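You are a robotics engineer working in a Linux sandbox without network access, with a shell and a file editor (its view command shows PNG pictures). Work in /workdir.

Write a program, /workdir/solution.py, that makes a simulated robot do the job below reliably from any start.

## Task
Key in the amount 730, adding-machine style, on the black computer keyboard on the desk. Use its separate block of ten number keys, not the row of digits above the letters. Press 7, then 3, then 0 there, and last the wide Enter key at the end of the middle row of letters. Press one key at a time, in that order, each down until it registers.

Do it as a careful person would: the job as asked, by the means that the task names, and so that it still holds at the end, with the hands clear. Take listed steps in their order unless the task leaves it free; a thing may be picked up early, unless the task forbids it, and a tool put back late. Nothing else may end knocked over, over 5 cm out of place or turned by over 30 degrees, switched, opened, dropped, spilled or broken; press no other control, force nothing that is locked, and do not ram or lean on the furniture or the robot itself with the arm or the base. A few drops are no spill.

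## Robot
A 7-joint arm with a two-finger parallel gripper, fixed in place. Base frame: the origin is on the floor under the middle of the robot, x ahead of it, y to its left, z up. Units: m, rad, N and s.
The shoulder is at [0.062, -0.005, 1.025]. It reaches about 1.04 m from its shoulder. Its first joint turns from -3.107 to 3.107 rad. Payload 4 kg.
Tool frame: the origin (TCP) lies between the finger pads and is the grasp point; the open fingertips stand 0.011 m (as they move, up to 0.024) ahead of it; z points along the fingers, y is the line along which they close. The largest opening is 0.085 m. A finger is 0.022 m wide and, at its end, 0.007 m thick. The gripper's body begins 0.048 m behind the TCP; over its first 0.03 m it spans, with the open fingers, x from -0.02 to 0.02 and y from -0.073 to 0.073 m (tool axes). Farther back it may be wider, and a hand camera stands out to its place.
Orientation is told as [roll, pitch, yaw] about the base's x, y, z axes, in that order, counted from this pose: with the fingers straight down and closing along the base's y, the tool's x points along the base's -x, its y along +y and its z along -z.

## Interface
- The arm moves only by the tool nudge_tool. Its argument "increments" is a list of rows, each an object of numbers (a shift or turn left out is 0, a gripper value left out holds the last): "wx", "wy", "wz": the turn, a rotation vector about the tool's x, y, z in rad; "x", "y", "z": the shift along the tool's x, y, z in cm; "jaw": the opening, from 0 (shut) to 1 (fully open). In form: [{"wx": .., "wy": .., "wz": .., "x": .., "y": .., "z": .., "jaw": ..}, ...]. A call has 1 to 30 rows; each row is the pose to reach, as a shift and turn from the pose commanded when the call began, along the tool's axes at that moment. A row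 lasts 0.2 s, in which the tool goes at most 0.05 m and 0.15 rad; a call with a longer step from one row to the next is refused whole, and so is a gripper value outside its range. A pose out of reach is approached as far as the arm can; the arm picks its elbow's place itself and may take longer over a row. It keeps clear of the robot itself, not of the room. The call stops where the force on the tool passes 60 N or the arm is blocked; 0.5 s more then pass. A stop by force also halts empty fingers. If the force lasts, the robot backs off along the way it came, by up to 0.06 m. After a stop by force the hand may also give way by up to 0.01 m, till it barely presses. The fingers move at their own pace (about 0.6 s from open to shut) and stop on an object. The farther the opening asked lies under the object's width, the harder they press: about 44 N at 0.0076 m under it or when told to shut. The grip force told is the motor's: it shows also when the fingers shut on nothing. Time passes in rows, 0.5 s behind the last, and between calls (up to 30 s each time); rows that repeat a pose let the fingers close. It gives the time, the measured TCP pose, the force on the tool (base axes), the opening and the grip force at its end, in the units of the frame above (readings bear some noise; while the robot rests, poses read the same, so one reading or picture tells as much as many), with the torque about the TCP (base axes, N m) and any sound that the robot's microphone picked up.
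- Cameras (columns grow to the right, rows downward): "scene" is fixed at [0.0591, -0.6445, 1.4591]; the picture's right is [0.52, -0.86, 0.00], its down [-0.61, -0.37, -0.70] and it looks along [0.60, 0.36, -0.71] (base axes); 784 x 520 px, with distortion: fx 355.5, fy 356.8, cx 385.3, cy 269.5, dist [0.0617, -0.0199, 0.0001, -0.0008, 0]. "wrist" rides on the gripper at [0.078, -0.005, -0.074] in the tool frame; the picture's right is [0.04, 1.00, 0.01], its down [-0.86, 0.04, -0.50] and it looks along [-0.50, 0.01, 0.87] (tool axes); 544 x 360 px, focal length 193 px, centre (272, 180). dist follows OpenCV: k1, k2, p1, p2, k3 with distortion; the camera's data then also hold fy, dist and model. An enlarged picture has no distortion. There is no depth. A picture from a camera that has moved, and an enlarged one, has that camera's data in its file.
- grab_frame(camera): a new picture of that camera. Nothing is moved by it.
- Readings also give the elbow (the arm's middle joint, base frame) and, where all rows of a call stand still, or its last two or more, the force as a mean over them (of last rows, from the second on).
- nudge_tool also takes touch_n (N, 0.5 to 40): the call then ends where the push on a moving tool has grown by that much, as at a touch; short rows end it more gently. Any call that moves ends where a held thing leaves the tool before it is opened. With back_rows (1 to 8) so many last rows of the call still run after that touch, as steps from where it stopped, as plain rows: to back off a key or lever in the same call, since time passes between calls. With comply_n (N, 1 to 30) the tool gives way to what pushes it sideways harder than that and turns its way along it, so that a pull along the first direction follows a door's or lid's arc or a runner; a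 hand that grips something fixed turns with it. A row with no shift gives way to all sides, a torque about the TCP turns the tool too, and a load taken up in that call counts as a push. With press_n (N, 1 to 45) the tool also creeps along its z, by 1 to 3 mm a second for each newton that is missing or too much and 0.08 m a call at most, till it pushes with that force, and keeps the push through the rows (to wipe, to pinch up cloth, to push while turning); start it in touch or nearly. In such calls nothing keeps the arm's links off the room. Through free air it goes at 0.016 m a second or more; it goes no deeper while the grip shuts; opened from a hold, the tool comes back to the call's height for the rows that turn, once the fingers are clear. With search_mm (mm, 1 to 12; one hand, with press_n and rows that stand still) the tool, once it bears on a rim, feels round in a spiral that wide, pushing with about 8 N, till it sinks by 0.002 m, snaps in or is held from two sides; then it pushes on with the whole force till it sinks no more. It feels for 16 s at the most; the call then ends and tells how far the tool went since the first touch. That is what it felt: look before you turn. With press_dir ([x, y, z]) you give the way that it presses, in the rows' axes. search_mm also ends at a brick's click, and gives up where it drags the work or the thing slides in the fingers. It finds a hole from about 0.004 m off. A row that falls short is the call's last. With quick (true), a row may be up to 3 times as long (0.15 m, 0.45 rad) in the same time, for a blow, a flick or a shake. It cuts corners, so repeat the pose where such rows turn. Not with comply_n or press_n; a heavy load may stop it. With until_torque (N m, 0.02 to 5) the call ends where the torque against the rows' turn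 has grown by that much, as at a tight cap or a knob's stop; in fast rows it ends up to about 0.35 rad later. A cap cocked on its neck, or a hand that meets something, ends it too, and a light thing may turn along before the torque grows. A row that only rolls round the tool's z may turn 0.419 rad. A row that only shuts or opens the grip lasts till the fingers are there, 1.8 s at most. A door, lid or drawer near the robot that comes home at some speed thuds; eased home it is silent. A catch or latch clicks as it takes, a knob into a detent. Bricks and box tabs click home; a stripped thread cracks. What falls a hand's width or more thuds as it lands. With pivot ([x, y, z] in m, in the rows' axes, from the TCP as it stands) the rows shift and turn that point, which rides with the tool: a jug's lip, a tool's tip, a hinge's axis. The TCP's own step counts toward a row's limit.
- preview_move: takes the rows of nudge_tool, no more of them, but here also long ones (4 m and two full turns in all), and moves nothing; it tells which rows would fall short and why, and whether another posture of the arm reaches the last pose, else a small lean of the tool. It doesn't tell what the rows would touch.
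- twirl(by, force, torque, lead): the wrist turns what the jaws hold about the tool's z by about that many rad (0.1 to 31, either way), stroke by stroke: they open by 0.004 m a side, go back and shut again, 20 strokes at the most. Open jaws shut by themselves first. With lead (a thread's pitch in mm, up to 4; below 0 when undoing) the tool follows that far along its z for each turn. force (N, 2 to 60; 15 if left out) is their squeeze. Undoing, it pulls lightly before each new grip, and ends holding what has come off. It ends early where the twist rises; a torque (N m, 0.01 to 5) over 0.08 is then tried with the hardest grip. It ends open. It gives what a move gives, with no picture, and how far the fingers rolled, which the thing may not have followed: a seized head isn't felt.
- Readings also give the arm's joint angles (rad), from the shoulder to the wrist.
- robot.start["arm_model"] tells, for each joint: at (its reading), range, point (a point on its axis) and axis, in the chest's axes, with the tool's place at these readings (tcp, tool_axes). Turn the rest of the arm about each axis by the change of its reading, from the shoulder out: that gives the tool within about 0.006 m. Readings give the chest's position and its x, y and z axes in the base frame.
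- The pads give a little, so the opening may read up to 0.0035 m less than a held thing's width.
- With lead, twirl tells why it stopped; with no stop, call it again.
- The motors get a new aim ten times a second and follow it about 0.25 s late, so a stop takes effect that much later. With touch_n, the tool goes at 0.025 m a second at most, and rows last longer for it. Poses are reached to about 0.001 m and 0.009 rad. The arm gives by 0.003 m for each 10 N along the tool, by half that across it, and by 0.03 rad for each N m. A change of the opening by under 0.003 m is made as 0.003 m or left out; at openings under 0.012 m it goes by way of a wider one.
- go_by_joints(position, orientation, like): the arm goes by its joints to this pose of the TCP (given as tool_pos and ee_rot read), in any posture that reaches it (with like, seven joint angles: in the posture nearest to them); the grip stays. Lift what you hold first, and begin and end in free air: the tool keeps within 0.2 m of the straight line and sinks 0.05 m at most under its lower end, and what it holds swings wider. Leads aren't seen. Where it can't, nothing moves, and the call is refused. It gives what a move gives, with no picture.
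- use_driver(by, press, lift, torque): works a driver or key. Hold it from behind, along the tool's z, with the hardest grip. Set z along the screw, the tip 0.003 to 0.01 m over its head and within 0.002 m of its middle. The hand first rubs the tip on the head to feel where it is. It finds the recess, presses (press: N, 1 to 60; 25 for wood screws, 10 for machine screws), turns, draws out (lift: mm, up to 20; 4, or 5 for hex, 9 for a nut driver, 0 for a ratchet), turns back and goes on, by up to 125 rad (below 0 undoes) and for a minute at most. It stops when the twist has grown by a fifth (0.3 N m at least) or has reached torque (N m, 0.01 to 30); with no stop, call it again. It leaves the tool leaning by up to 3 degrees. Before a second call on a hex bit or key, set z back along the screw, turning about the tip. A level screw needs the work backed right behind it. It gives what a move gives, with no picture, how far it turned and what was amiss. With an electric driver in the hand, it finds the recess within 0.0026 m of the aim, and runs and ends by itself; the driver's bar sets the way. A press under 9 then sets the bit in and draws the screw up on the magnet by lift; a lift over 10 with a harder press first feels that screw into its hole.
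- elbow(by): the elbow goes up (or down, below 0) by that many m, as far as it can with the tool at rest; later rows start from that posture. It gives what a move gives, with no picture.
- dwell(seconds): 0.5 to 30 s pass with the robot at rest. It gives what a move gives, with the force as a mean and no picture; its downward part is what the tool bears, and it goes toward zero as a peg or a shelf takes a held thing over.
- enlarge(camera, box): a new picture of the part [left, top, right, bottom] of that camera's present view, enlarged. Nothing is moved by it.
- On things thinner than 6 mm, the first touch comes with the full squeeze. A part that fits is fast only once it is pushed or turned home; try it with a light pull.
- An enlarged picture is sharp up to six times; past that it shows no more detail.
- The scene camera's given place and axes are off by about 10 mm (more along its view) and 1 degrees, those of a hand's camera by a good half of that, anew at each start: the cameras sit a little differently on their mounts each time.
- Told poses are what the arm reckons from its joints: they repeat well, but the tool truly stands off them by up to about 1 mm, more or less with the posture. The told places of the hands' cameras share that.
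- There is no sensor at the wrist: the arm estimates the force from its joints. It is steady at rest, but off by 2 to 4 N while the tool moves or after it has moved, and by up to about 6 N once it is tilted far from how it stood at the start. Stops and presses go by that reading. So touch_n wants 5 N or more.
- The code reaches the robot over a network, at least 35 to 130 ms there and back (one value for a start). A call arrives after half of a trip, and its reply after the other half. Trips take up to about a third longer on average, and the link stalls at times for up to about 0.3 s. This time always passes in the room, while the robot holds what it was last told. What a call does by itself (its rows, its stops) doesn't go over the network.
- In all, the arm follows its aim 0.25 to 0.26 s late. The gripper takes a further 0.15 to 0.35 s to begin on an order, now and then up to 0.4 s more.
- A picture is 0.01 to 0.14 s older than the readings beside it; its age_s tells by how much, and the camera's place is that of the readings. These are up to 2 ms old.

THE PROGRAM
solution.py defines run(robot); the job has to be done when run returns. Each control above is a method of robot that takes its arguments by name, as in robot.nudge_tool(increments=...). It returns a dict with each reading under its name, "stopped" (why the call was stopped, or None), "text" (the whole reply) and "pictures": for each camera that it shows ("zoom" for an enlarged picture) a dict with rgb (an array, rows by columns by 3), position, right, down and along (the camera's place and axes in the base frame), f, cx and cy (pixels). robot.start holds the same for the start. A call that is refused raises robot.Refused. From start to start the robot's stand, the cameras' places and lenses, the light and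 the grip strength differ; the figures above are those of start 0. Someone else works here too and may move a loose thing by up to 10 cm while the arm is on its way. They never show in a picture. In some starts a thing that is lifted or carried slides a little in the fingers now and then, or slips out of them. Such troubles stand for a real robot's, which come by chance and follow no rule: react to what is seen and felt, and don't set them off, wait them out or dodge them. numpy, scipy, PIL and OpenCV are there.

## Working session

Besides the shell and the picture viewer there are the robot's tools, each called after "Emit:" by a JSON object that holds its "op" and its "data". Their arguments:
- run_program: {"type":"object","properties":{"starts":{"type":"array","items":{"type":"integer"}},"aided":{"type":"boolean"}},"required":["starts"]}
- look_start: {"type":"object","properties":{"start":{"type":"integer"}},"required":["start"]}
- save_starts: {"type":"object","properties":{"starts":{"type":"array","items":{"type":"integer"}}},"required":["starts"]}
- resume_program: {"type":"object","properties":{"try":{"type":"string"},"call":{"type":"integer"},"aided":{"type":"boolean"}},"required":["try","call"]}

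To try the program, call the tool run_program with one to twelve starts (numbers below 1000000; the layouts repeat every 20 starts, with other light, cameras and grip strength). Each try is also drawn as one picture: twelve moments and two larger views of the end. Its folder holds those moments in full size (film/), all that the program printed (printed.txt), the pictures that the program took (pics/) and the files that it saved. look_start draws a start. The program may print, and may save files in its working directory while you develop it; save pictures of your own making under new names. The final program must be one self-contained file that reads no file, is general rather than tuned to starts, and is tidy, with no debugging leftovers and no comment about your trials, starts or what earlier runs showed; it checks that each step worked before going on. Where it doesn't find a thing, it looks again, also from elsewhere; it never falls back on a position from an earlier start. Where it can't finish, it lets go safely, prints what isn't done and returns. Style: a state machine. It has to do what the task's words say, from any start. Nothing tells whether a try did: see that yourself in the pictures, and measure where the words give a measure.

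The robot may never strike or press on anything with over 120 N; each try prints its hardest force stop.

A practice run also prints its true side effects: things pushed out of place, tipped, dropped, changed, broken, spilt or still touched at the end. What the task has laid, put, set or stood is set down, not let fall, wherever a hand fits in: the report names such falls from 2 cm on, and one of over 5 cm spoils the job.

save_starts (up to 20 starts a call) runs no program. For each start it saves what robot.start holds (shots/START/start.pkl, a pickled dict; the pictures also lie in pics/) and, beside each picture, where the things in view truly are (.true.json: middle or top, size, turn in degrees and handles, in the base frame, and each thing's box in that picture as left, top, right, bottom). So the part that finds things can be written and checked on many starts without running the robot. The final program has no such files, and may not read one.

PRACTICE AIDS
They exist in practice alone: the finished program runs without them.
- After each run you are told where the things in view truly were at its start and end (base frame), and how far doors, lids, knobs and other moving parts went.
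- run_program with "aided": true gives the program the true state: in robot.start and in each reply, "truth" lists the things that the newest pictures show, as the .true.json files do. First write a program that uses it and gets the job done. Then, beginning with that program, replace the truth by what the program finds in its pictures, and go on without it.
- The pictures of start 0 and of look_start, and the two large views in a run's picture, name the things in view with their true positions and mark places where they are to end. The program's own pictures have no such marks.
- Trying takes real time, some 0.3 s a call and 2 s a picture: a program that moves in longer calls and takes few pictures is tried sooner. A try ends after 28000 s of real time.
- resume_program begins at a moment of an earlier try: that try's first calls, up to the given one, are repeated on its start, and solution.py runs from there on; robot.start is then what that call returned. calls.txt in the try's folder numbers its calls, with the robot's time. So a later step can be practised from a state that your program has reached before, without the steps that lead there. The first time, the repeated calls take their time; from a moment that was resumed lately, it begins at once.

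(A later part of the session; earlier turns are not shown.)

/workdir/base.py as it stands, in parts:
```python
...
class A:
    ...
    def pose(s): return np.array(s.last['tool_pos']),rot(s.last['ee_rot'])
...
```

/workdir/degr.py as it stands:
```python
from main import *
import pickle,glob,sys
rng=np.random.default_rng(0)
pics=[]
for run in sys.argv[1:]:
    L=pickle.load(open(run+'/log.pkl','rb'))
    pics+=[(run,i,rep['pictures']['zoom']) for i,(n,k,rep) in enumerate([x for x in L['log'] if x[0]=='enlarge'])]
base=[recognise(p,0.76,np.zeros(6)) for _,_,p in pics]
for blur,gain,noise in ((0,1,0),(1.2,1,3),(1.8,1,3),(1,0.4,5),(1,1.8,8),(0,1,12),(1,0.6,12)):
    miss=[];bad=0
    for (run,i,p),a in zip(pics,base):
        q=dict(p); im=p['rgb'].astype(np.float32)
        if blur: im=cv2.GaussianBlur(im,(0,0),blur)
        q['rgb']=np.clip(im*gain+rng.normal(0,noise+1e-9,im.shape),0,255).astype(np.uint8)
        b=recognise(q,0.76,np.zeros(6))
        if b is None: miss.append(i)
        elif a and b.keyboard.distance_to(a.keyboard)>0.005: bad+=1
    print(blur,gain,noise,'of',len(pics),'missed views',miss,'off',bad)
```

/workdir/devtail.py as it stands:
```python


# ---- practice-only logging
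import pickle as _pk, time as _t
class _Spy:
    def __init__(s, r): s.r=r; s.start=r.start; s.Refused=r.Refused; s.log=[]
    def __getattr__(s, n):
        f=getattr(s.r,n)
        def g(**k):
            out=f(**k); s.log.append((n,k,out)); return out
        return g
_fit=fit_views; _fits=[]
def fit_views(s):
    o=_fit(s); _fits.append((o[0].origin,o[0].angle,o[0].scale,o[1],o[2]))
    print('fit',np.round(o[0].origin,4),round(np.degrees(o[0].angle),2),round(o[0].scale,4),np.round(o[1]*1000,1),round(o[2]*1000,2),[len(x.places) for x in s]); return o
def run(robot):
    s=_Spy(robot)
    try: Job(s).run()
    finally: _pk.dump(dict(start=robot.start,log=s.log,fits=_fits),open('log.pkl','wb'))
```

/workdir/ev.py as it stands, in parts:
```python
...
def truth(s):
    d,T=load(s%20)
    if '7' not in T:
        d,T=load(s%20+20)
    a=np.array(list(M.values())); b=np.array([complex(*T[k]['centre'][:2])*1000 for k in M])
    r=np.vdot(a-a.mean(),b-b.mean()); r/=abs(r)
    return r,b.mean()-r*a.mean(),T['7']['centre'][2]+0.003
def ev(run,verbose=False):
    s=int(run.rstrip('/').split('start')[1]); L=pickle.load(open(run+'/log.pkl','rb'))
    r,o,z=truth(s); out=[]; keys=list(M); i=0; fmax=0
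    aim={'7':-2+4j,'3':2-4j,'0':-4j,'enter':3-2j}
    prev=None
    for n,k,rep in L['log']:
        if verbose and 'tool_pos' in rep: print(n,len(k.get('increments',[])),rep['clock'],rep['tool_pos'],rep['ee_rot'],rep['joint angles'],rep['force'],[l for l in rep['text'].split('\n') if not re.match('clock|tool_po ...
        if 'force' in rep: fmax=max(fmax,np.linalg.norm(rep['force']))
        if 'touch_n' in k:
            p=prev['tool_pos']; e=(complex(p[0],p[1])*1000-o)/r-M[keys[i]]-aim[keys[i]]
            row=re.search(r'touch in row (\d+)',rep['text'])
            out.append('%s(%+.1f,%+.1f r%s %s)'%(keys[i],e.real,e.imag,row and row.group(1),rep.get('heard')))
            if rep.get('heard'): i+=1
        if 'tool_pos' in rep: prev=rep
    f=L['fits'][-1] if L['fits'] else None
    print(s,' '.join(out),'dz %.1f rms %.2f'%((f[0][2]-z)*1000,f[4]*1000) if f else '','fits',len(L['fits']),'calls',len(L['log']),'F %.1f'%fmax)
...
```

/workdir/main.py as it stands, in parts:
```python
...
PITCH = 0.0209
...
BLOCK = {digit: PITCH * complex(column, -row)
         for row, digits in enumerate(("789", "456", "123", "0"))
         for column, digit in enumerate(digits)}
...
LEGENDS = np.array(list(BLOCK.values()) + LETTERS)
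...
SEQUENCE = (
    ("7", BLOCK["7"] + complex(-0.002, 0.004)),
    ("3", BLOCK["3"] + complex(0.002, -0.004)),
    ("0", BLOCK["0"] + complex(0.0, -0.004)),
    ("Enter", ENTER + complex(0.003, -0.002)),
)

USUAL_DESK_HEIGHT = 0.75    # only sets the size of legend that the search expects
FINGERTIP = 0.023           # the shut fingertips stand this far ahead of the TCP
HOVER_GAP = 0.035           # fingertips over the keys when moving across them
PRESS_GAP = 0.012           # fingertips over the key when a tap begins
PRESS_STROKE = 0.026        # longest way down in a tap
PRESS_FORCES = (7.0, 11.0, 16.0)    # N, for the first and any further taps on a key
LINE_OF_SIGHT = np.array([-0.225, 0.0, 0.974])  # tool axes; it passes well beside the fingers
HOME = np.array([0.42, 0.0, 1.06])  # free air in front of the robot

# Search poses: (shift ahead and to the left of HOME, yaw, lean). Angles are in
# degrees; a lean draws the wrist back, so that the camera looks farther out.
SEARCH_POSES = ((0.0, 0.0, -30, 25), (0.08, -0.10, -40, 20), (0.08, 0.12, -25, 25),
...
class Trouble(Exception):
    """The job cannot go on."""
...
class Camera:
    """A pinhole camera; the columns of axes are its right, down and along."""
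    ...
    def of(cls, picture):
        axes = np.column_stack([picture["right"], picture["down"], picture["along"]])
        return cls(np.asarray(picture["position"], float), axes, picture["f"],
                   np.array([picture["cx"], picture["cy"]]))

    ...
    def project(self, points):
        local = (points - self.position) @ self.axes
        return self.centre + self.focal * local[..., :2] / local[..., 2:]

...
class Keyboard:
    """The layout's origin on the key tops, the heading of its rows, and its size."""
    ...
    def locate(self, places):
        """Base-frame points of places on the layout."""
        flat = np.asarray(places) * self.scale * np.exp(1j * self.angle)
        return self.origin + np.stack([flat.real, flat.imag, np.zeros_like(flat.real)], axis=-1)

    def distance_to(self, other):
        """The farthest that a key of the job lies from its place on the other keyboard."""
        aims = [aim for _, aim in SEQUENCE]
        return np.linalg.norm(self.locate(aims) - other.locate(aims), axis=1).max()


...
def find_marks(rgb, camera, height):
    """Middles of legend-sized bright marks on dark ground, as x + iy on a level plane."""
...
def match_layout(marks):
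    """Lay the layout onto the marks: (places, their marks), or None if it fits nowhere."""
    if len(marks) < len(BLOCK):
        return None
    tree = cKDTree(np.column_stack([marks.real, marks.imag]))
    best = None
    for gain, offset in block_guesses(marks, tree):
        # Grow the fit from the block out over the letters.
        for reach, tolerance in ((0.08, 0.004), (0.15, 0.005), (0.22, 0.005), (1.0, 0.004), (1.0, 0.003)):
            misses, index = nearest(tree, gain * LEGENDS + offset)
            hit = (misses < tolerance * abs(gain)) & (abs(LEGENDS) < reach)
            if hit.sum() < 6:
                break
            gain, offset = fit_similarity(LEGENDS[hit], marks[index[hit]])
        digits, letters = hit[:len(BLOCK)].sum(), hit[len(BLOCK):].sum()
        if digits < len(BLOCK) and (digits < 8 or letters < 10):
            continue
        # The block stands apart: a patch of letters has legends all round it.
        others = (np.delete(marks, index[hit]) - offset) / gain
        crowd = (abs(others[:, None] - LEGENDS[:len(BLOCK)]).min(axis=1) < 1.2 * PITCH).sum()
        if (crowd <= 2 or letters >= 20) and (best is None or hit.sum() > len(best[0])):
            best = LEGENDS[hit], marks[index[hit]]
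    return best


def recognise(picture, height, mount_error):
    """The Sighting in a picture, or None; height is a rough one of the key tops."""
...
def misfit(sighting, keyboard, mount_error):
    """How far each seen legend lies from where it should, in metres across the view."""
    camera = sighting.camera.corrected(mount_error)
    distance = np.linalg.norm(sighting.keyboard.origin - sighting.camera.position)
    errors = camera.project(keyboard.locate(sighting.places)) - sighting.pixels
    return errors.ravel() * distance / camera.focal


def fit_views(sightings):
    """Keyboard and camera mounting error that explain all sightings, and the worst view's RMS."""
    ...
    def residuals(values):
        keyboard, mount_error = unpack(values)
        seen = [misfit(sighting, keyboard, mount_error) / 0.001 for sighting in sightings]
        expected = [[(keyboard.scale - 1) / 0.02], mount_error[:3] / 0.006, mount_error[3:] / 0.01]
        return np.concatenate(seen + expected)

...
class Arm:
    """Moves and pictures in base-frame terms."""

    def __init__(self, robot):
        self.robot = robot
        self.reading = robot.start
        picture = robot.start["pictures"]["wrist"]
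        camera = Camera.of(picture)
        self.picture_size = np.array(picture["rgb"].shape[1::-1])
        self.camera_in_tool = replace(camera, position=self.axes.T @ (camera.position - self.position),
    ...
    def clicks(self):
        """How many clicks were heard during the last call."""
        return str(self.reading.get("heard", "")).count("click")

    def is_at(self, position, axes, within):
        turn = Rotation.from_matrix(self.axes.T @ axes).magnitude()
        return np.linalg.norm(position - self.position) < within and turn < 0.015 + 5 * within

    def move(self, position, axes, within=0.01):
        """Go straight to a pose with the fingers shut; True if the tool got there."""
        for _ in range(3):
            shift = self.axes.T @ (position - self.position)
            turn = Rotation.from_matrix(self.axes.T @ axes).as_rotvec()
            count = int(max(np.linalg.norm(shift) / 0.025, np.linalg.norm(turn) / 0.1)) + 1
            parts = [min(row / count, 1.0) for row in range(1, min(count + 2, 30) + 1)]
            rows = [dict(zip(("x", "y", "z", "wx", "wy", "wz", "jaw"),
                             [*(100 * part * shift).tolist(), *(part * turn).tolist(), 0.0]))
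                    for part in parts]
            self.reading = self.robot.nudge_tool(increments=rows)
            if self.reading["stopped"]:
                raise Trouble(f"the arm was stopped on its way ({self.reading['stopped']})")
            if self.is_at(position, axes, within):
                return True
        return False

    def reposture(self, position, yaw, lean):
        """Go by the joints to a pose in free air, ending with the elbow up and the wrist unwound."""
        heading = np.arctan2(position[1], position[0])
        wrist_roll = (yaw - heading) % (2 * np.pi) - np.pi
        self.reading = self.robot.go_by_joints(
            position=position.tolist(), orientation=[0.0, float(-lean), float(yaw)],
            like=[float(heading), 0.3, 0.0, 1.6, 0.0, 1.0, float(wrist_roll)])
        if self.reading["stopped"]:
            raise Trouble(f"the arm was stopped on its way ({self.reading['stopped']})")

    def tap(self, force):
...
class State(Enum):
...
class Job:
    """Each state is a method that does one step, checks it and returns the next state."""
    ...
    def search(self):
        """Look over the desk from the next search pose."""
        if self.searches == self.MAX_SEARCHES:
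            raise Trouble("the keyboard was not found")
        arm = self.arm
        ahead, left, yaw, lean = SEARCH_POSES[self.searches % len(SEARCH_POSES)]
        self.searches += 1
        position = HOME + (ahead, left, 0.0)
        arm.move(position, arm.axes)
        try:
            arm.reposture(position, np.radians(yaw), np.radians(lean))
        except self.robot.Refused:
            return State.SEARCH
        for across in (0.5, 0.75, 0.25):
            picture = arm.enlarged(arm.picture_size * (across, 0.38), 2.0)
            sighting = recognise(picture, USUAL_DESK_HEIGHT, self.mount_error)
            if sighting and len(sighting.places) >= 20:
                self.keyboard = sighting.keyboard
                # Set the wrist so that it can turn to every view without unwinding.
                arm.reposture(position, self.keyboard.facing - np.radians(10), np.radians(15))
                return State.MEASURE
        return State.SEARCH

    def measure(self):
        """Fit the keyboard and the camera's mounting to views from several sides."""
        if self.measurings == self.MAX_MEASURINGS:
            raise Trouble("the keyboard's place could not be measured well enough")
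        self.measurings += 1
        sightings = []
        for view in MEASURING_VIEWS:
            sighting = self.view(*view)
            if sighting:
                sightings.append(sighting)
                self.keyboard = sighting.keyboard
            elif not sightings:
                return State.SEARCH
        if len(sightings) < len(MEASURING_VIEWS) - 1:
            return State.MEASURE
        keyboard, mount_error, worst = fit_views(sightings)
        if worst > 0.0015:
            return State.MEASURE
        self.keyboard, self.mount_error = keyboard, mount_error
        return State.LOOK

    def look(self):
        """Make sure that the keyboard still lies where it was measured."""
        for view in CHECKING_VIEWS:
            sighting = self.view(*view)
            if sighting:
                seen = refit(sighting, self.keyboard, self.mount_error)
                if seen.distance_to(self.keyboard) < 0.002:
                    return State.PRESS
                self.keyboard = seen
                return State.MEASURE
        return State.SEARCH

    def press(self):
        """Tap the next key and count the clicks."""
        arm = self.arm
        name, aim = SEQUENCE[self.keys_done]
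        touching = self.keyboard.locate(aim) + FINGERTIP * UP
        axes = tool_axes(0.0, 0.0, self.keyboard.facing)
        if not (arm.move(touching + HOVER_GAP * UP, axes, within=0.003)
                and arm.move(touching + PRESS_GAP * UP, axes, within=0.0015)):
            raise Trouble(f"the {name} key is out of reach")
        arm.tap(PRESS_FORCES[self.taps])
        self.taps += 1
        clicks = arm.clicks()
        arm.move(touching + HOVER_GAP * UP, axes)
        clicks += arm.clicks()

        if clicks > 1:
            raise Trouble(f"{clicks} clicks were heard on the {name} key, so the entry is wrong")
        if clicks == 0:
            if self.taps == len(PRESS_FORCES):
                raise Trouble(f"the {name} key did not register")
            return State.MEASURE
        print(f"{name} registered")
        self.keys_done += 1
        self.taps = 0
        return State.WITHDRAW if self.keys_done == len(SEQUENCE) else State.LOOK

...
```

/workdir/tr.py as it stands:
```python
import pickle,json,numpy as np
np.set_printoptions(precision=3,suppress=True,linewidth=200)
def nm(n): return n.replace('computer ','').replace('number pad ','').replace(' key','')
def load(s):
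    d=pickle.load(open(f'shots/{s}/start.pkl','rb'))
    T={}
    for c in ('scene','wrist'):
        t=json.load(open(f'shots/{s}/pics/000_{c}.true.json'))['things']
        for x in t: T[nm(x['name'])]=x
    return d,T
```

```bash
cd /workdir; python3 ev.py runs/009_*; python3 - <<'E'
import pickle,glob,numpy as np,cv2,re
from main import *
out=[]
for run in sorted(glob.glob('runs/009_*')):
    L=pickle.load(open(run+'/log.pkl','rb'))
    zs=[rep['pictures']['zoom'] for n,k,rep in L['log'] if n=='enlarge']
    res=[]
    for p in zs:
        s=recognise(p,0.76,np.zeros(6)); res.append(len(s.places) if s else None)
        if s is None or len(s.places)<12:
            cam=Camera.of(p); m=find_marks(p['rgb'],cam,0.76); im=p['rgb'][:,:,::-1].copy()
            for q in cam.project(np.column_stack([m.real,m.imag,np.full(len(m),0.76)])): cv2.circle(im,tuple(int(round(a)) for a in q),2,(0,0,255),-1)
            cv2.putText(im,run[-3:]+' %d'%len(res),(5,20),0,0.7,(0,255,255),2); out.append(im)
    odd=[l[:110] for n,k,rep in L['log'] for l in rep['text'].split('\n') if n!='enlarge' and not re.match('clock|tool_pos|ee_rot|force|mean|ft_|grip|grasp|joint|elbow|chest|a touch|heard',l)]
    print(run,res,odd, ''.join(n[0] for n,k,r in L['log']))
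out=out[:4]
while len(out)%2: out.append(out[0]*0)
cv2.imwrite('pics/a.png',np.vstack([np.hstack(out[i:i+2]) for i in range(0,len(out),2)]))
E
```

```text
102 7(+0.2,+0.5 r20 click) 3(+1.6,+0.4 r18 click) 0(+0.8,+0.4 r19 click) enter(+0.4,+0.4 r18 click) dz 0.6 rms 0.52 fits 1 calls 44 F 2.5
103 7(+0.6,+0.3 r19 click) 3(+0.2,-0.3 r20 click) 0(+0.2,+0.3 r18 click) enter(-0.7,+1.2 r21 click) dz -0.0 rms 0.55 fits 1 calls 44 F 3.2
104 7(-0.6,+1.2 r17 click) 3(+0.1,+0.8 r20 click) 0(+0.4,-0.3 r18 click) enter(-0.4,-0.2 r19 click) dz -0.9 rms 0.52 fits 1 calls 48 F 2.7
105 7(+0.1,+2.2 r19 click) 3(+0.0,+1.7 r19 click) 0(+0.4,+1.1 r18 click) enter(-0.4,+0.2 r19 click) dz -0.3 rms 0.56 fits 1 calls 44 F 3.0
106 7(-0.1,+2.5 r20 click) 3(+1.8,+1.5 r19 click) 0(+1.1,+1.3 r20 click) enter(-0.3,+1.0 r19 click) dz -0.1 rms 0.52 fits 1 calls 44 F 3.1
107 7(-0.3,+1.1 r20 click) 3(+1.0,+0.8 r17 click) 0(+0.3,+0.2 r19 click) enter(+0.3,-0.3 r20 click) dz -0.7 rms 0.52 fits 1 calls 46 F 2.5
108 7(+0.8,+0.7 r20 click) 3(+1.8,+0.6 r20 click) 0(+1.0,+0.7 r20 click) enter(+0.5,+0.6 r20 click) dz 0.3 rms 0.52 fits 1 calls 44 F 2.5
109 7(+1.0,+0.2 r21 click) 3(+1.2,+1.0 r19 click) 0(+1.1,+0.5 r19 click) enter(+0.1,-0.7 r20 click) dz 0.4 rms 0.53 fits 1 calls 44 F 3.1
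110 7(+0.1,+0.1 r21 click) 3(+1.0,-0.1 r21 click) 0(+0.9,-0.5 r20 click) enter(+0.1,-1.1 r20 click) dz -0.0 rms 0.50 fits 1 calls 44 F 4.1
111 7(-0.2,+0.4 r20 click) 3(+0.8,+0.5 r17 click) 0(+0.2,-0.1 r19 click) enter(+0.3,+0.3 r19 click) dz -0.7 rms 0.50 fits 1 calls 44 F 3.0
112 7(-0.8,-0.5 r19 click) 3(+0.2,-0.5 r18 click) 0(-0.1,-0.7 r18 click) enter(-1.2,-0.7 r19 click) dz -1.3 rms 0.49 fits 1 calls 44 F 3.4
113 7(-0.4,+0.3 r19 click) 3(+0.1,+1.3 r19 click) 0(-0.1,+0.2 r19 click) enter(-0.4,-0.1 r19 click) dz -0.9 rms 0.45 fits 1 calls 46 F 3.4
runs/009_start102 [46, 44, 31, 17, 15, 20, 23, 20, 21, 20, 21] [] nnngegnenenenenenenennnnnennnnnennnnnennnnnn
runs/009_start103 [43, 46, 32, 16, 15, 22, 24, 27, 27, 27, 26] [] nnngegnenenenenenenennnnnennnnnennnnnennnnnn
runs/009_start104 [40, 43, 31, 15, 15, 20, 24, 21, 34, 21, 34, 21, 21] [] nnngegnenenenenenenenennnnnenennnnnennnnnennnnnn
runs/009_start105 [46, 38, 25, 14, 12, 19, 18, 18, 18, 18, 18] [] nnngegnenenenenenenennnnnennnnnennnnnennnnnn
runs/009_start106 [46, 44, 30, 15, 15, 20, 22, 21, 21, 21, 22] [] nnngegnenenenenenenennnnnennnnnennnnnennnnnn
runs/009_start107 [46, 44, 32, 15, 15, 20, 24, 21, 21, None, 34, 21] [] nnngegnenenenenenenennnnnennnnnenennnnnennnnnn
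runs/009_start108 [46, 46, 36, 19, 17, 24, 27, 27, 28, 27, 27] [] nnngegnenenenenenenennnnnennnnnennnnnennnnnn
runs/009_start109 [46, 46, 32, 15, 13, 21, 24, 26, 26, 26, 27] [] nnngegnenenenenenenennnnnennnnnennnnnennnnnn
runs/009_start110 [46, 46, 36, 18, 15, 23, 25, 27, 26, 26, 27] [] nnngegnenenenenenenennnnnennnnnennnnnennnnnn
runs/009_start111 [30, 38, None, 15, 13, 19, 18, 18, 18, 19, 18] [] nnngegnenenenenenenennnnnennnnnennnnnennnnnn
runs/009_start112 [46, 42, 31, 15, 15, 18, None, 22, 22, 22, 21] [] nnngegnenenenenenenennnnnennnnnennnnnennnnnn
runs/009_start113 [46, 37, None, 12, 12, 15, 18, 18, 18, 30, 18, 18] [] nnngegnenenenenenenennnnnenennnnnennnnnennnnnn
```

View /workdir/pics/a.png

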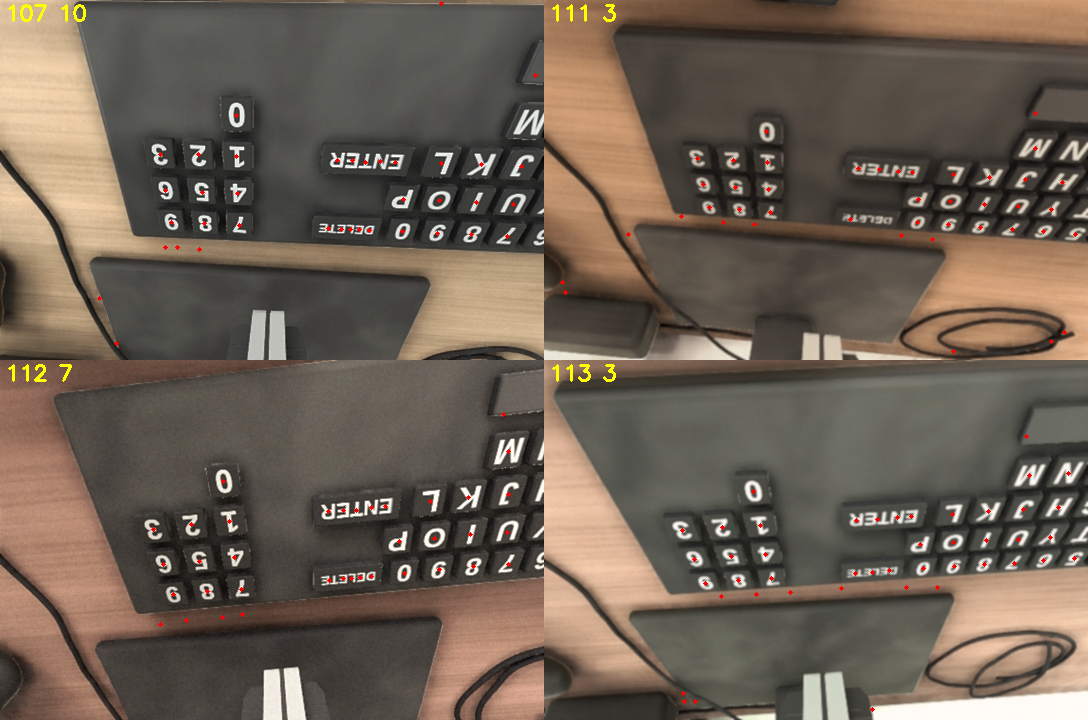

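```bash
cd /workdir; python3 - <<'E'
s=open('main.py').read()
a='''        # The block stands apart: a patch of letters has legends all round it.
        others = (np.delete(marks, index[hit]) - offset) / gain
        crowd = (abs(others[:, None] - LEGENDS[:len(BLOCK)]).min(axis=1) < 1.2 * PITCH).sum()
'''
b='''        # The block has bare deck beside and before it, unlike a patch of letters.
        others = (np.delete(marks, index[hit]) - offset) / gain
        near = abs(others[:, None] - LEGENDS[:len(BLOCK)]).min(axis=1) < 1.2 * PITCH
        crowd = (near & (others.imag < 0.3 * PITCH)).sum()
'''
assert a in s
open('main.py','w').write(s.replace(a,b))
E
cat > fitx.py <<'E'
import pickle,glob,numpy as np,cv2,re,sys
from main import *
import ev
np.set_printoptions(precision=2,suppress=True,linewidth=200)
D=[];false=0;tot=0;none=0
for run in sorted(glob.glob('runs/009_*')):
    L=pickle.load(open(run+'/log.pkl','rb')); st=int(run.split('start')[1])
    zs=[rep['pictures']['zoom'] for n,k,rep in L['log'] if n=='enlarge']
    r,o,z=ev.truth(st); kb=Keyboard(np.array([o.real/1000,o.imag/1000,z]),np.angle(r))
    S=[recognise(p,0.76,np.zeros(6)) for p in zs]; none+=sum(s is None for s in S)
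    D.append((kb,[s for s in S[1:7] if s]))
    # block hidden: nothing may match
    for p,s in zip(zs,S):
        q=dict(p); im=p['rgb'].copy(); cam=Camera.of(p)
        poly=cam.project(s.keyboard.locate(np.array([-.015+.015j,.06+.015j,.06-.08j,-.015-.08j])))
        cv2.fillPoly(im,[poly.astype(np.int32)],(60,60,60)); q['rgb']=im
        tot+=1; false+=recognise(q,0.76,np.zeros(6)) is not None
print('none',none,'false with block hidden',false,'of',tot)
aims=np.array([a for _,a in SEQUENCE])
def fit(S,sp,sig,equal):
    def res(v):
        k=Keyboard(v[:3],v[3],v[4]); m=v[5:]
        return np.concatenate([misfit(s,k,m)/sig*(np.sqrt(20/len(s.places)) if equal else 1) for s in S]+[[(k.scale-1)/sp],m[:3]/.006,m[3:]/.01])
    g=S[-1].keyboard; v=least_squares(res,np.r_[g.origin,g.angle,1,np.zeros(6)],loss='soft_l1',x_scale=.01).x
    return Keyboard(v[:3],v[3],v[4])
for sp,sig,eq in ((.02,.001,0),(.02,.001,1),(.005,.001,0),(.005,.002,1),(.002,.002,1),(.0003,.001,0)):
    E=[];sc=[]
    for kb,S in D:
        k=fit(S,sp,sig,eq); d=(k.locate(aims)-kb.locate(aims))*1000; c=(d[:,0]+1j*d[:,1])*np.exp(-1j*kb.angle)
        E.append(np.column_stack([c.real,c.imag,d[:,2]])); sc.append(k.scale)
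    E=np.array(E); print(sp,sig,eq,'mean',E.mean((0,1)),'sd',E.std((0,1)),'max',abs(E).max((0,1)),'scale %.4f'%np.mean(sc))
E
python3 fitx.py; python3 degr.py runs/009_start10[4-7] runs/009_start11[1-3]
```

```text
none 0 false with block hidden 0 of 136
0.02 0.001 0 mean [ 0.22  0.37 -0.29] sd [0.52 0.66 0.55] max [1.25 2.   1.29] scale 1.0077
0.02 0.001 1 mean [ 0.17  0.24 -0.25] sd [0.49 0.63 0.55] max [1.17 1.84 1.21] scale 1.0071
0.005 0.001 0 mean [ 0.18  0.35 -0.26] sd [0.45 0.62 0.56] max [1.02 1.77 1.28] scale 1.0048
0.005 0.002 1 mean [ 0.07  0.17 -0.2 ] sd [0.4  0.55 0.56] max [0.86 1.24 1.17] scale 1.0018
0.002 0.002 1 mean [ 0.05  0.16 -0.19] sd [0.4  0.55 0.56] max [0.84 1.2  1.18] scale 1.0003
0.0003 0.001 0 mean [ 0.1   0.3  -0.22] sd [0.4  0.57 0.58] max [0.79 1.41 1.24] scale 1.0000
0 1 0 of 81 missed views [] off 0
1.2 1 3 of 81 missed views [] off 0
1.8 1 3 of 81 missed views [] off 0
1 0.4 5 of 81 missed views [] off 0
1 1.8 8 of 81 missed views [] off 0
0 1 12 of 81 missed views [] off 0
1 0.6 12 of 81 missed views [] off 0
```

```bash
cd /workdir; python3 - <<'E'
s=open('main.py').read()
a='''        seen = [misfit(sighting, keyboard, mount_error) / 0.001 for sighting in sightings]
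        expected = [[(keyboard.scale - 1) / 0.02], mount_error[:3] / 0.006, mount_error[3:] / 0.01]
'''
b='''        # Each view counts alike, since its legends share the error of the arm's pose.
        seen = [misfit(sighting, keyboard, mount_error) / (0.0004 * np.sqrt(len(sighting.places)))
                for sighting in sightings]
        expected = [[(keyboard.scale - 1) / 0.01], mount_error[:3] / 0.006, mount_error[3:] / 0.01]
'''
assert a in s
open('main.py','w').write(s.replace(a,b))
E
cat > fault.py <<'E'

_enl=Arm.enlarged; _n={'pics':0,'looks':0,'taps':0}
def _e(self,c,z):
    p=_enl(self,c,z); _n['pics']+=1
    if _n['pics']<=12:
        s=recognise(p,0.75,np.zeros(6)); print('blanked',_n['pics'],s and len(s.places)); p=dict(p,rgb=p['rgb']*0)
    return p
Arm.enlarged=_e
_look=Job.look
def _l(self):
    _n['looks']+=1
    if _n['looks']==1: self.keyboard=replace(self.keyboard,origin=self.keyboard.origin+[-0.0209,0.0,0]); print('shifted 2 cm')
    if _n['looks']==5: self.keyboard=replace(self.keyboard,origin=self.keyboard.origin+[-0.07,0.07,0]); print('shifted 10 cm')
    st=_look(self); print('look ->',st); return st
Job.look=_l
_tap=Arm.tap
def _tp(self,f):
    _n['taps']+=1; print('tap',f)
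    if _n['taps']==2: self.reading=self.robot.nudge_tool(increments=[{'z':0.5},{'z':-1}]); return
    _tap(self,f)
Arm.tap=_tp
E
cat main.py devtail.py fault.py > solution.py
python3 - <<'E'
# a keyboard that moves in the middle of the measuring views must be noticed
import sys,os; sys.path.insert(0,'/workdir')
from main import *
import pickle
L=pickle.load(open('runs/009_start105/log.pkl','rb'))
S=[recognise(rep['pictures']['zoom'],0.76,np.zeros(6)) for n,k,rep in L['log'] if n=='enlarge'][1:7]
for d in (0,0.003,0.006,0.02,0.1):
    o=[]
    for cut in range(1,6):
        sh=np.array([d*.7,d*.7,0])
        T=[s if i>=cut else replace(s,camera=replace(s.camera,position=s.camera.position+sh),keyboard=replace(s.keyboard,origin=s.keyboard.origin+sh)) for i,s in enumerate(S)]
        k,m,w=fit_views(T); o.append('rms %.1f err %.1f'%(w*1000,k.distance_to(fit_views(S)[0])*1000))
    print(d,o)
E
```

```text
0 ['rms 0.6 err 0.0', 'rms 0.6 err 0.0', 'rms 0.6 err 0.0', 'rms 0.6 err 0.0', 'rms 0.6 err 0.0']
0.003 ['rms 0.9 err 1.9', 'rms 0.7 err 1.9', 'rms 1.3 err 2.1', 'rms 1.4 err 3.1', 'rms 1.0 err 2.9']
0.006 ['rms 1.4 err 4.1', 'rms 1.7 err 3.9', 'rms 3.0 err 4.2', 'rms 2.5 err 6.6', 'rms 2.4 err 5.9']
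0.02 ['rms 3.4 err 16.1', 'rms 5.9 err 16.0', 'rms 10.6 err 15.3', 'rms 6.8 err 25.5', 'rms 11.2 err 21.6']
0.1 ['rms 10.9 err 97.0', 'rms 17.3 err 94.1', 'rms 24.0 err 94.7', 'rms 17.6 err 142.9', 'rms 27.2 err 134.0']
```

Emit:
{"op": "run_program", "data": {"starts": [216]}}

```text
start 216: the program ran to its end; ended at 177 s after 114 calls; force stops 0; side effects: none; picture: runs/010_start216/film.png
truly, at the start (base frame, m): computer number pad 7 key middle [0.712, -0.226, 0.761], slid to -0.0 (shut 0.0, open 0.003); computer number pad 3 key middle [0.653, -0.22, 0.761], slid to -0.0 (shut 0.0, open 0.003); computer number pad 0 key middle [0.672, -0.177, 0.761], slid to -0.0 (shut 0.0, open 0.003); computer enter key middle [0.737, -0.151, 0.761], slid to -0.0 (shut 0.0, open 0.003); laptop lid middle [0.458, -0.122, 0.762], turned to -0.0 degrees (shut 0.0, open 112.0); laptop middle [0.46, -0.124, 0.751], turned -142.0 degrees
truly, at the end (base frame, m): computer number pad 7 key middle [0.712, -0.226, 0.761], slid to -0.0 (shut 0.0, open 0.003); computer number pad 3 key middle [0.653, -0.22, 0.761], slid to -0.0 (shut 0.0, open 0.003); computer number pad 0 key middle [0.672, -0.177, 0.761], slid to -0.0 (shut 0.0, open 0.003); computer enter key middle [0.737, -0.151, 0.761], slid to -0.0 (shut 0.0, open 0.003); laptop lid middle [0.458, -0.122, 0.762], turned to -0.0 degrees (shut 0.0, open 112.0); laptop middle [0.46, -0.124, 0.751], turned -142.0 degrees; display cable plug middle [0.521, -0.236, 0.751], turned -142.0 degrees; cream tube middle [0.481, -0.339, 0.829], turned -94.0 degrees; microphone lead plug middle [0.361, -0.288, 0.751], turned -142.0 degrees; computer number pad 2 key middle [0.669, -0.207, 0.761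], slid to -0.0 (shut 0.0, open 0.003); computer number pad 1 key middle [0.685, -0.193, 0.761], slid to -0.0 (shut 0.0, open 0.003)
truly, parts that move: computer number pad 7 key slides from 0 (shut) to 3 (open) mm: -0 at the start, -0 to -0 on the way, -0 at the end; computer number pad 3 key slides from 0 (shut) to 3 (open) mm: -0 at the start, -0 to -0 on the way, -0 at the end; computer number pad 0 key slides from 0 (shut) to 3 (open) mm: -0 at the start, -0 to -0 on the way, -0 at the end; computer enter key slides from 0 (shut) to 3 (open) mm: -0 at the start, -0 to -0 on the way, -0 at the end; laptop lid turns from 0 (shut) to 112 (open) degrees: -0 at the start, -0 to -0 on the way, -0 at the end; computer number pad 2 key slides from 0 (shut) to 3 (open) mm: -0 at the start, -0 to -0 on the way, -0 at the end; computer number pad 1 key slides from 0 (shut) to 3 (open) mm: -0 at the start, -0 to -0 on the way, -0 at the end; computer number pad 6 key slides from 0 (shut) to 3 (open) mm: -0 at the start, -0 to -0 on the way, -0 at the end
blanked 1 46
blanked 2 None
blanked 3 10
blanked 4 45
blanked 5 45
blanked 6 None
blanked 7 45
blanked 8 None
blanked 9 33
blanked 10 10
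blanked 11 46
blanked 12 None
fit [ 0.7125 -0.2257  0.7645] -140.41 1.0042 [ -3.4  -0.6   1.6  10.6  -8.7 -12.8] 0.58 [40, 28, 15, 12, 17, 19]
shifted 2 cm
look -> State.MEASURE
fit [ 0.7124 -0.2258  0.7643] -140.54 1.0042 [ -3.9  -0.7   2.   10.7  -7.7 -10.2] 0.61 [38, 26, 13, 12, 17, 18]
look -> State.PRESS
tap 7.0
7 registered
look -> State.PRESS
tap 7.0
fit [ 0.7126 -0.2257  0.7646] -140.45 1.0031 [ -4.1  -0.7   2.   10.   -6.  -11.4] 0.58 [38, 26, 14, 12, 17, 18]
look -> State.PRESS
tap 11.0
3 registered
shifted 10 cm
look -> State.MEASURE
fit [ 0.7126 -0.2256  0.7644] -140.39 1.0039 [ -4.1  -1.    1.7   8.5  -6.  -11.9] 0.6 [38, 27, 13, 12, 17, 18]
look -> State.PRESS
tap 7.0
0 registered
look -> State.PRESS
tap 7.0
Enter registered
Done: 730 and Enter are keyed in, and the hand is clear.
```

```bash
cd /workdir; python3 - <<'E'
s=open('main.py').read()
def rep(a,b):
    global s
    assert s.count(a)==1,a
    s=s.replace(a,b)
rep("        if worst > 0.0015:\n","        if worst > VIEWS_AGREE:\n")
rep("seen.distance_to(self.keyboard) < 0.002:","seen.distance_to(self.keyboard) < STILL_IN_PLACE:")
rep('''USUAL_DESK_HEIGHT = 0.75    # only sets the size of legend that the search expects
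FINGERTIP = 0.023           # the shut fingertips stand this far ahead of the TCP
HOVER_GAP = 0.035           # fingertips over the keys when moving across them
PRESS_GAP = 0.012           # fingertips over the key when a tap begins
PRESS_STROKE = 0.026        # longest way down in a tap
PRESS_FORCES = (7.0, 11.0, 16.0)    # N, for the first and any further taps on a key
LINE_OF_SIGHT = np.array([-0.225, 0.0, 0.974])  # tool axes; it passes well beside the fingers
HOME = np.array([0.42, 0.0, 1.06])  # free air in front of the robot
''','''USUAL_DESK_HEIGHT = 0.75            # only sets the size of legend that the search expects
VIEWS_AGREE = 0.0012                # largest RMS misfit of a measuring view
STILL_IN_PLACE = 0.002              # a keyboard seen farther off than this is measured anew
FINGERTIP = 0.023                   # the shut fingertips stand this far ahead of the TCP
HOVER_GAP = 0.035                   # fingertips over the keys when moving across them
PRESS_GAP = 0.012                   # fingertips over the key when a tap begins
PRESS_STROKE = 0.026                # longest way down in a tap
PRESS_FORCES = (7.0, 11.0, 16.0)    # N, for the first and any further taps on a key
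HOME = np.array([0.42, 0.0, 1.06])  # free air in front of the robot
LINE_OF_SIGHT = np.array([-0.225, 0.0, 0.974])  # in tool axes; passes well beside the fingers
''')
rep('''        """Go by the joints to a pose in free air, ending with the elbow up and the wrist unwound."""
''','''        """Go by the joints to a pose in free air, elbow up and wrist unwound; False if refused."""
''')
rep('''        self.reading = self.robot.go_by_joints(
            position=position.tolist(), orientation=[0.0, float(-lean), float(yaw)],
            like=[float(heading), 0.3, 0.0, 1.6, 0.0, 1.0, float(wrist_roll)])
        if self.reading["stopped"]:
            raise Trouble(f"the arm was stopped on its way ({self.reading['stopped']})")
''','''        try:
            self.accept(self.robot.go_by_joints(
                position=position.tolist(), orientation=[0.0, float(-lean), float(yaw)],
                like=[float(heading), 0.3, 0.0, 1.6, 0.0, 1.0, float(wrist_roll)]))
        except self.robot.Refused:
            return False
        return True
''')
rep('''            self.reading = self.robot.nudge_tool(increments=rows)
            if self.reading["stopped"]:
                raise Trouble(f"the arm was stopped on its way ({self.reading['stopped']})")
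''','''            self.accept(self.robot.nudge_tool(increments=rows))
''')
rep('''    def is_at(self''','''    def accept(self, reading):
        """Keep the reply to a move that should have met nothing."""
        self.reading = reading
        if reading["stopped"]:
            raise Trouble(f"the arm was stopped on its way ({reading['stopped']})")

    def is_at(self''')
rep('''        try:
            arm.reposture(position, np.radians(yaw), np.radians(lean))
        except self.robot.Refused:
            return State.SEARCH
''','''        if not arm.reposture(position, np.radians(yaw), np.radians(lean)):
            return State.SEARCH
''')
rep('''        """Tap the next key and count the clicks."""''','''        """Tap the next key; it is tapped again only if it gave no click."""''')
open('main.py','w').write(s)
E
cp main.py solution.py
python3 - <<'E'
import sys; sys.path.insert(0,'/workdir')
from main import *
import pickle,glob,time
rng=np.random.default_rng(1)
print(match_layout(np.arange(12)*1.0+0j))
t=time.time(); print([match_layout(rng.uniform(0,.5,n)+1j*rng.uniform(0,.5,n)) is None for n in (10,100,300,600)],time.time()-t)
w=[]
for run in sorted(glob.glob('/workdir/runs/009_*')):
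    L=pickle.load(open(run+'/log.pkl','rb')); S=[]
    for p in [rep['pictures']['zoom'] for n,k,rep in L['log'] if n=='enlarge'][1:7]:
        im=cv2.GaussianBlur(p['rgb'].astype(np.float32),(0,0),1.6)*0.7
        S.append(recognise(dict(p,rgb=np.clip(im+rng.normal(0,8,im.shape),0,255).astype(np.uint8)),0.76,np.zeros(6)))
    w.append(round(1000*fit_views([s for s in S if s])[2],2))
print('rms on degraded pictures',w)
E
sed -n '/^class Arm/,$p' solution.py
```

```text
None
[True, True, True, True] 0.20661687850952148
rms on degraded pictures [np.float64(0.59), np.float64(0.61), np.float64(0.55), np.float64(0.6), np.float64(0.57), np.float64(0.58), np.float64(0.57), np.float64(0.62), np.float64(0.55), np.float64(0.57), np.float64(0.56), np.float64(0.54)]
class Arm:
    """Moves and pictures in base-frame terms."""

    def __init__(self, robot):
        self.robot = robot
        self.reading = robot.start
        picture = robot.start["pictures"]["wrist"]
        camera = Camera.of(picture)
        self.picture_size = np.array(picture["rgb"].shape[1::-1])
        self.camera_in_tool = replace(camera, position=self.axes.T @ (camera.position - self.position),
                                      axes=self.axes.T @ camera.axes)

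    @property
    def position(self):
        return np.array(self.reading["tool_pos"])

    @property
    def axes(self):
        return tool_axes(*self.reading["ee_rot"])

    def clicks(self):
        """How many clicks were heard during the last call."""
        return str(self.reading.get("heard", "")).count("click")

    def accept(self, reading):
        """Keep the reply to a move that should have met nothing."""
        self.reading = reading
        if reading["stopped"]:
            raise Trouble(f"the arm was stopped on its way ({reading['stopped']})")

    def is_at(self, position, axes, within):
        turn = Rotation.from_matrix(self.axes.T @ axes).magnitude()
        return np.linalg.norm(position - self.position) < within and turn < 0.015 + 5 * within

    def move(self, position, axes, within=0.01):
        """Go straight to a pose with the fingers shut; True if the tool got there."""
        for _ in range(3):
            shift = self.axes.T @ (position - self.position)
            turn = Rotation.from_matrix(self.axes.T @ axes).as_rotvec()
            count = int(max(np.linalg.norm(shift) / 0.025, np.linalg.norm(turn) / 0.1)) + 1
            parts = [min(row / count, 1.0) for row in range(1, min(count + 2, 30) + 1)]
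            rows = [dict(zip(("x", "y", "z", "wx", "wy", "wz", "jaw"),
                             [*(100 * part * shift).tolist(), *(part * turn).tolist(), 0.0]))
                    for part in parts]
            self.accept(self.robot.nudge_tool(increments=rows))
            if self.is_at(position, axes, within):
                return True
        return False

    def reposture(self, position, yaw, lean):
        """Go by the joints to a pose in free air, elbow up and wrist unwound; False if refused."""
        heading = np.arctan2(position[1], position[0])
        wrist_roll = (yaw - heading) % (2 * np.pi) - np.pi
        try:
            self.accept(self.robot.go_by_joints(
                position=position.tolist(), orientation=[0.0, float(-lean), float(yaw)],
                like=[float(heading), 0.3, 0.0, 1.6, 0.0, 1.0, float(wrist_roll)]))
        except self.robot.Refused:
            return False
        return True

    def tap(self, force):
        """Go down slowly until the push has grown by force, and rise again in the same call."""
        steps = round(PRESS_STROKE / 0.001)
        depths = [0.001 * step for step in range(1, steps + 1)]
        depths += [PRESS_STROKE - 0.012, PRESS_STROKE - HOVER_GAP]
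        self.reading = self.robot.nudge_tool(increments=[{"z": 100 * depth} for depth in depths],
                                             touch_n=force, back_rows=2)

    def enlarged(self, centre, zoom):
        """An enlarged hand-camera picture round a pixel of the plain one."""
        size = self.picture_size / zoom
        corner = np.clip(centre - size / 2, 0, self.picture_size - size)
        box = [int(edge) for edge in (*corner, *(corner + size))]
        return self.robot.enlarge(camera="wrist", box=box)["pictures"]["zoom"]


# ---------------------------------------------------------------- state machine

class State(Enum):
    PREPARE = auto()
    SEARCH = auto()
    MEASURE = auto()
    LOOK = auto()
    PRESS = auto()
    WITHDRAW = auto()
    END = auto()


class Job:
    """Each state is a method that does one step, checks it and returns the next state."""

    MAX_SEARCHES = 10
    MAX_MEASURINGS = 8

    def __init__(self, robot):
        self.robot = robot
        self.arm = Arm(robot)
        self.keyboard = None
        self.mount_error = np.zeros(6)
        self.searches = 0
        self.measurings = 0
        self.keys_done = 0
        self.taps = 0
        self.problem = None

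    def run(self):
        steps = {State.PREPARE: self.prepare, State.SEARCH: self.search, State.MEASURE: self.measure,
                 State.LOOK: self.look, State.PRESS: self.press, State.WITHDRAW: self.withdraw}
        state = State.PREPARE
        while state is not State.END:
            try:
                state = steps[state]()
            except (Trouble, self.robot.Refused) as error:
                self.problem = self.problem or str(error)
                state = State.END if state is State.WITHDRAW else State.WITHDRAW
        self.report()

    def prepare(self):
        """Rise, shut the fingers and swing to the free air in front of the robot."""
        arm = self.arm
        x, y, z = arm.position
        arm.move(np.array([x, y, max(z, HOME[2])]), arm.axes)
        swing = Rotation.from_rotvec(-np.arctan2(y, x) * UP).as_matrix()
        arm.move(HOME, swing @ arm.axes)
        if arm.reading["gripper_width"] > 0.003:
            raise Trouble("the fingers did not shut")
        return State.SEARCH

    def search(self):
        """Look over the desk from the next search pose."""
        if self.searches == self.MAX_SEARCHES:
            raise Trouble("the keyboard was not found")
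        arm = self.arm
        ahead, left, yaw, lean = SEARCH_POSES[self.searches % len(SEARCH_POSES)]
        self.searches += 1
        position = HOME + (ahead, left, 0.0)
        arm.move(position, arm.axes)
        if not arm.reposture(position, np.radians(yaw), np.radians(lean)):
            return State.SEARCH
        for across in (0.5, 0.75, 0.25):
            picture = arm.enlarged(arm.picture_size * (across, 0.38), 2.0)
            sighting = recognise(picture, USUAL_DESK_HEIGHT, self.mount_error)
            if sighting and len(sighting.places) >= 20:
                self.keyboard = sighting.keyboard
                # Set the wrist so that it can turn to every view without unwinding.
                arm.reposture(position, self.keyboard.facing - np.radians(10), np.radians(15))
                return State.MEASURE
        return State.SEARCH

    def measure(self):
        """Fit the keyboard and the camera's mounting to views from several sides."""
        if self.measurings == self.MAX_MEASURINGS:
            raise Trouble("the keyboard's place could not be measured well enough")
        self.measurings += 1
        sightings = []
        for view in MEASURING_VIEWS:
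            sighting = self.view(*view)
            if sighting:
                sightings.append(sighting)
                self.keyboard = sighting.keyboard
            elif not sightings:
                return State.SEARCH
        if len(sightings) < len(MEASURING_VIEWS) - 1:
            return State.MEASURE
        keyboard, mount_error, worst = fit_views(sightings)
        if worst > VIEWS_AGREE:
            return State.MEASURE
        self.keyboard, self.mount_error = keyboard, mount_error
        return State.LOOK

    def look(self):
        """Make sure that the keyboard still lies where it was measured."""
        for view in CHECKING_VIEWS:
            sighting = self.view(*view)
            if sighting:
                seen = refit(sighting, self.keyboard, self.mount_error)
                if seen.distance_to(self.keyboard) < STILL_IN_PLACE:
                    return State.PRESS
                self.keyboard = seen
                return State.MEASURE
        return State.SEARCH

    def press(self):
        """Tap the next key; it is tapped again only if it gave no click."""
        arm = self.arm
        name, aim = SEQUENCE[self.keys_done]
        touching = self.keyboard.locate(aim) + FINGERTIP * UP
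        axes = tool_axes(0.0, 0.0, self.keyboard.facing)
        if not (arm.move(touching + HOVER_GAP * UP, axes, within=0.003)
                and arm.move(touching + PRESS_GAP * UP, axes, within=0.0015)):
            raise Trouble(f"the {name} key is out of reach")
        arm.tap(PRESS_FORCES[self.taps])
        self.taps += 1
        clicks = arm.clicks()
        arm.move(touching + HOVER_GAP * UP, axes)
        clicks += arm.clicks()

        if clicks > 1:
            raise Trouble(f"{clicks} clicks were heard on the {name} key, so the entry is wrong")
        if clicks == 0:
            if self.taps == len(PRESS_FORCES):
                raise Trouble(f"the {name} key did not register")
            return State.MEASURE
        print(f"{name} registered")
        self.keys_done += 1
        self.taps = 0
        return State.WITHDRAW if self.keys_done == len(SEQUENCE) else State.LOOK

    def withdraw(self):
        """Lift the hand off the keyboard and draw it back."""
        if self.keyboard is not None:
            self.arm.move(self.arm.position + 0.015 * UP, self.arm.axes)
            if not self.arm.move(HOME, self.arm.axes, within=0.05):
                raise Trouble("the arm did not get back")
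        return State.END

    def view(self, place, distance, turn, lean):
        """Point the hand camera at a place on the keyboard; the Sighting there, or None."""
        camera = self.arm.camera_in_tool
        axes = tool_axes(0.0, -np.radians(lean), self.keyboard.facing)
        axes = axes @ Rotation.from_euler("z", -turn, degrees=True).as_matrix()
        target = camera.position + distance * LINE_OF_SIGHT
        self.arm.move(self.keyboard.locate(place) - axes @ target, axes)
        picture = self.arm.enlarged(camera.project(target), 1.7)
        return recognise(picture, self.keyboard.origin[2], self.mount_error)

    def report(self):
        missing = [name for name, _ in SEQUENCE[self.keys_done:]]
        if missing:
            print(f"Not done: {', '.join(missing)} not keyed in, because {self.problem}.")
        elif self.problem:
            print(f"730 and Enter are keyed in, but the hand may not be clear: {self.problem}.")
        else:
            print("Done: 730 and Enter are keyed in, and the hand is clear.")


def run(robot):
    Job(robot).run()
```

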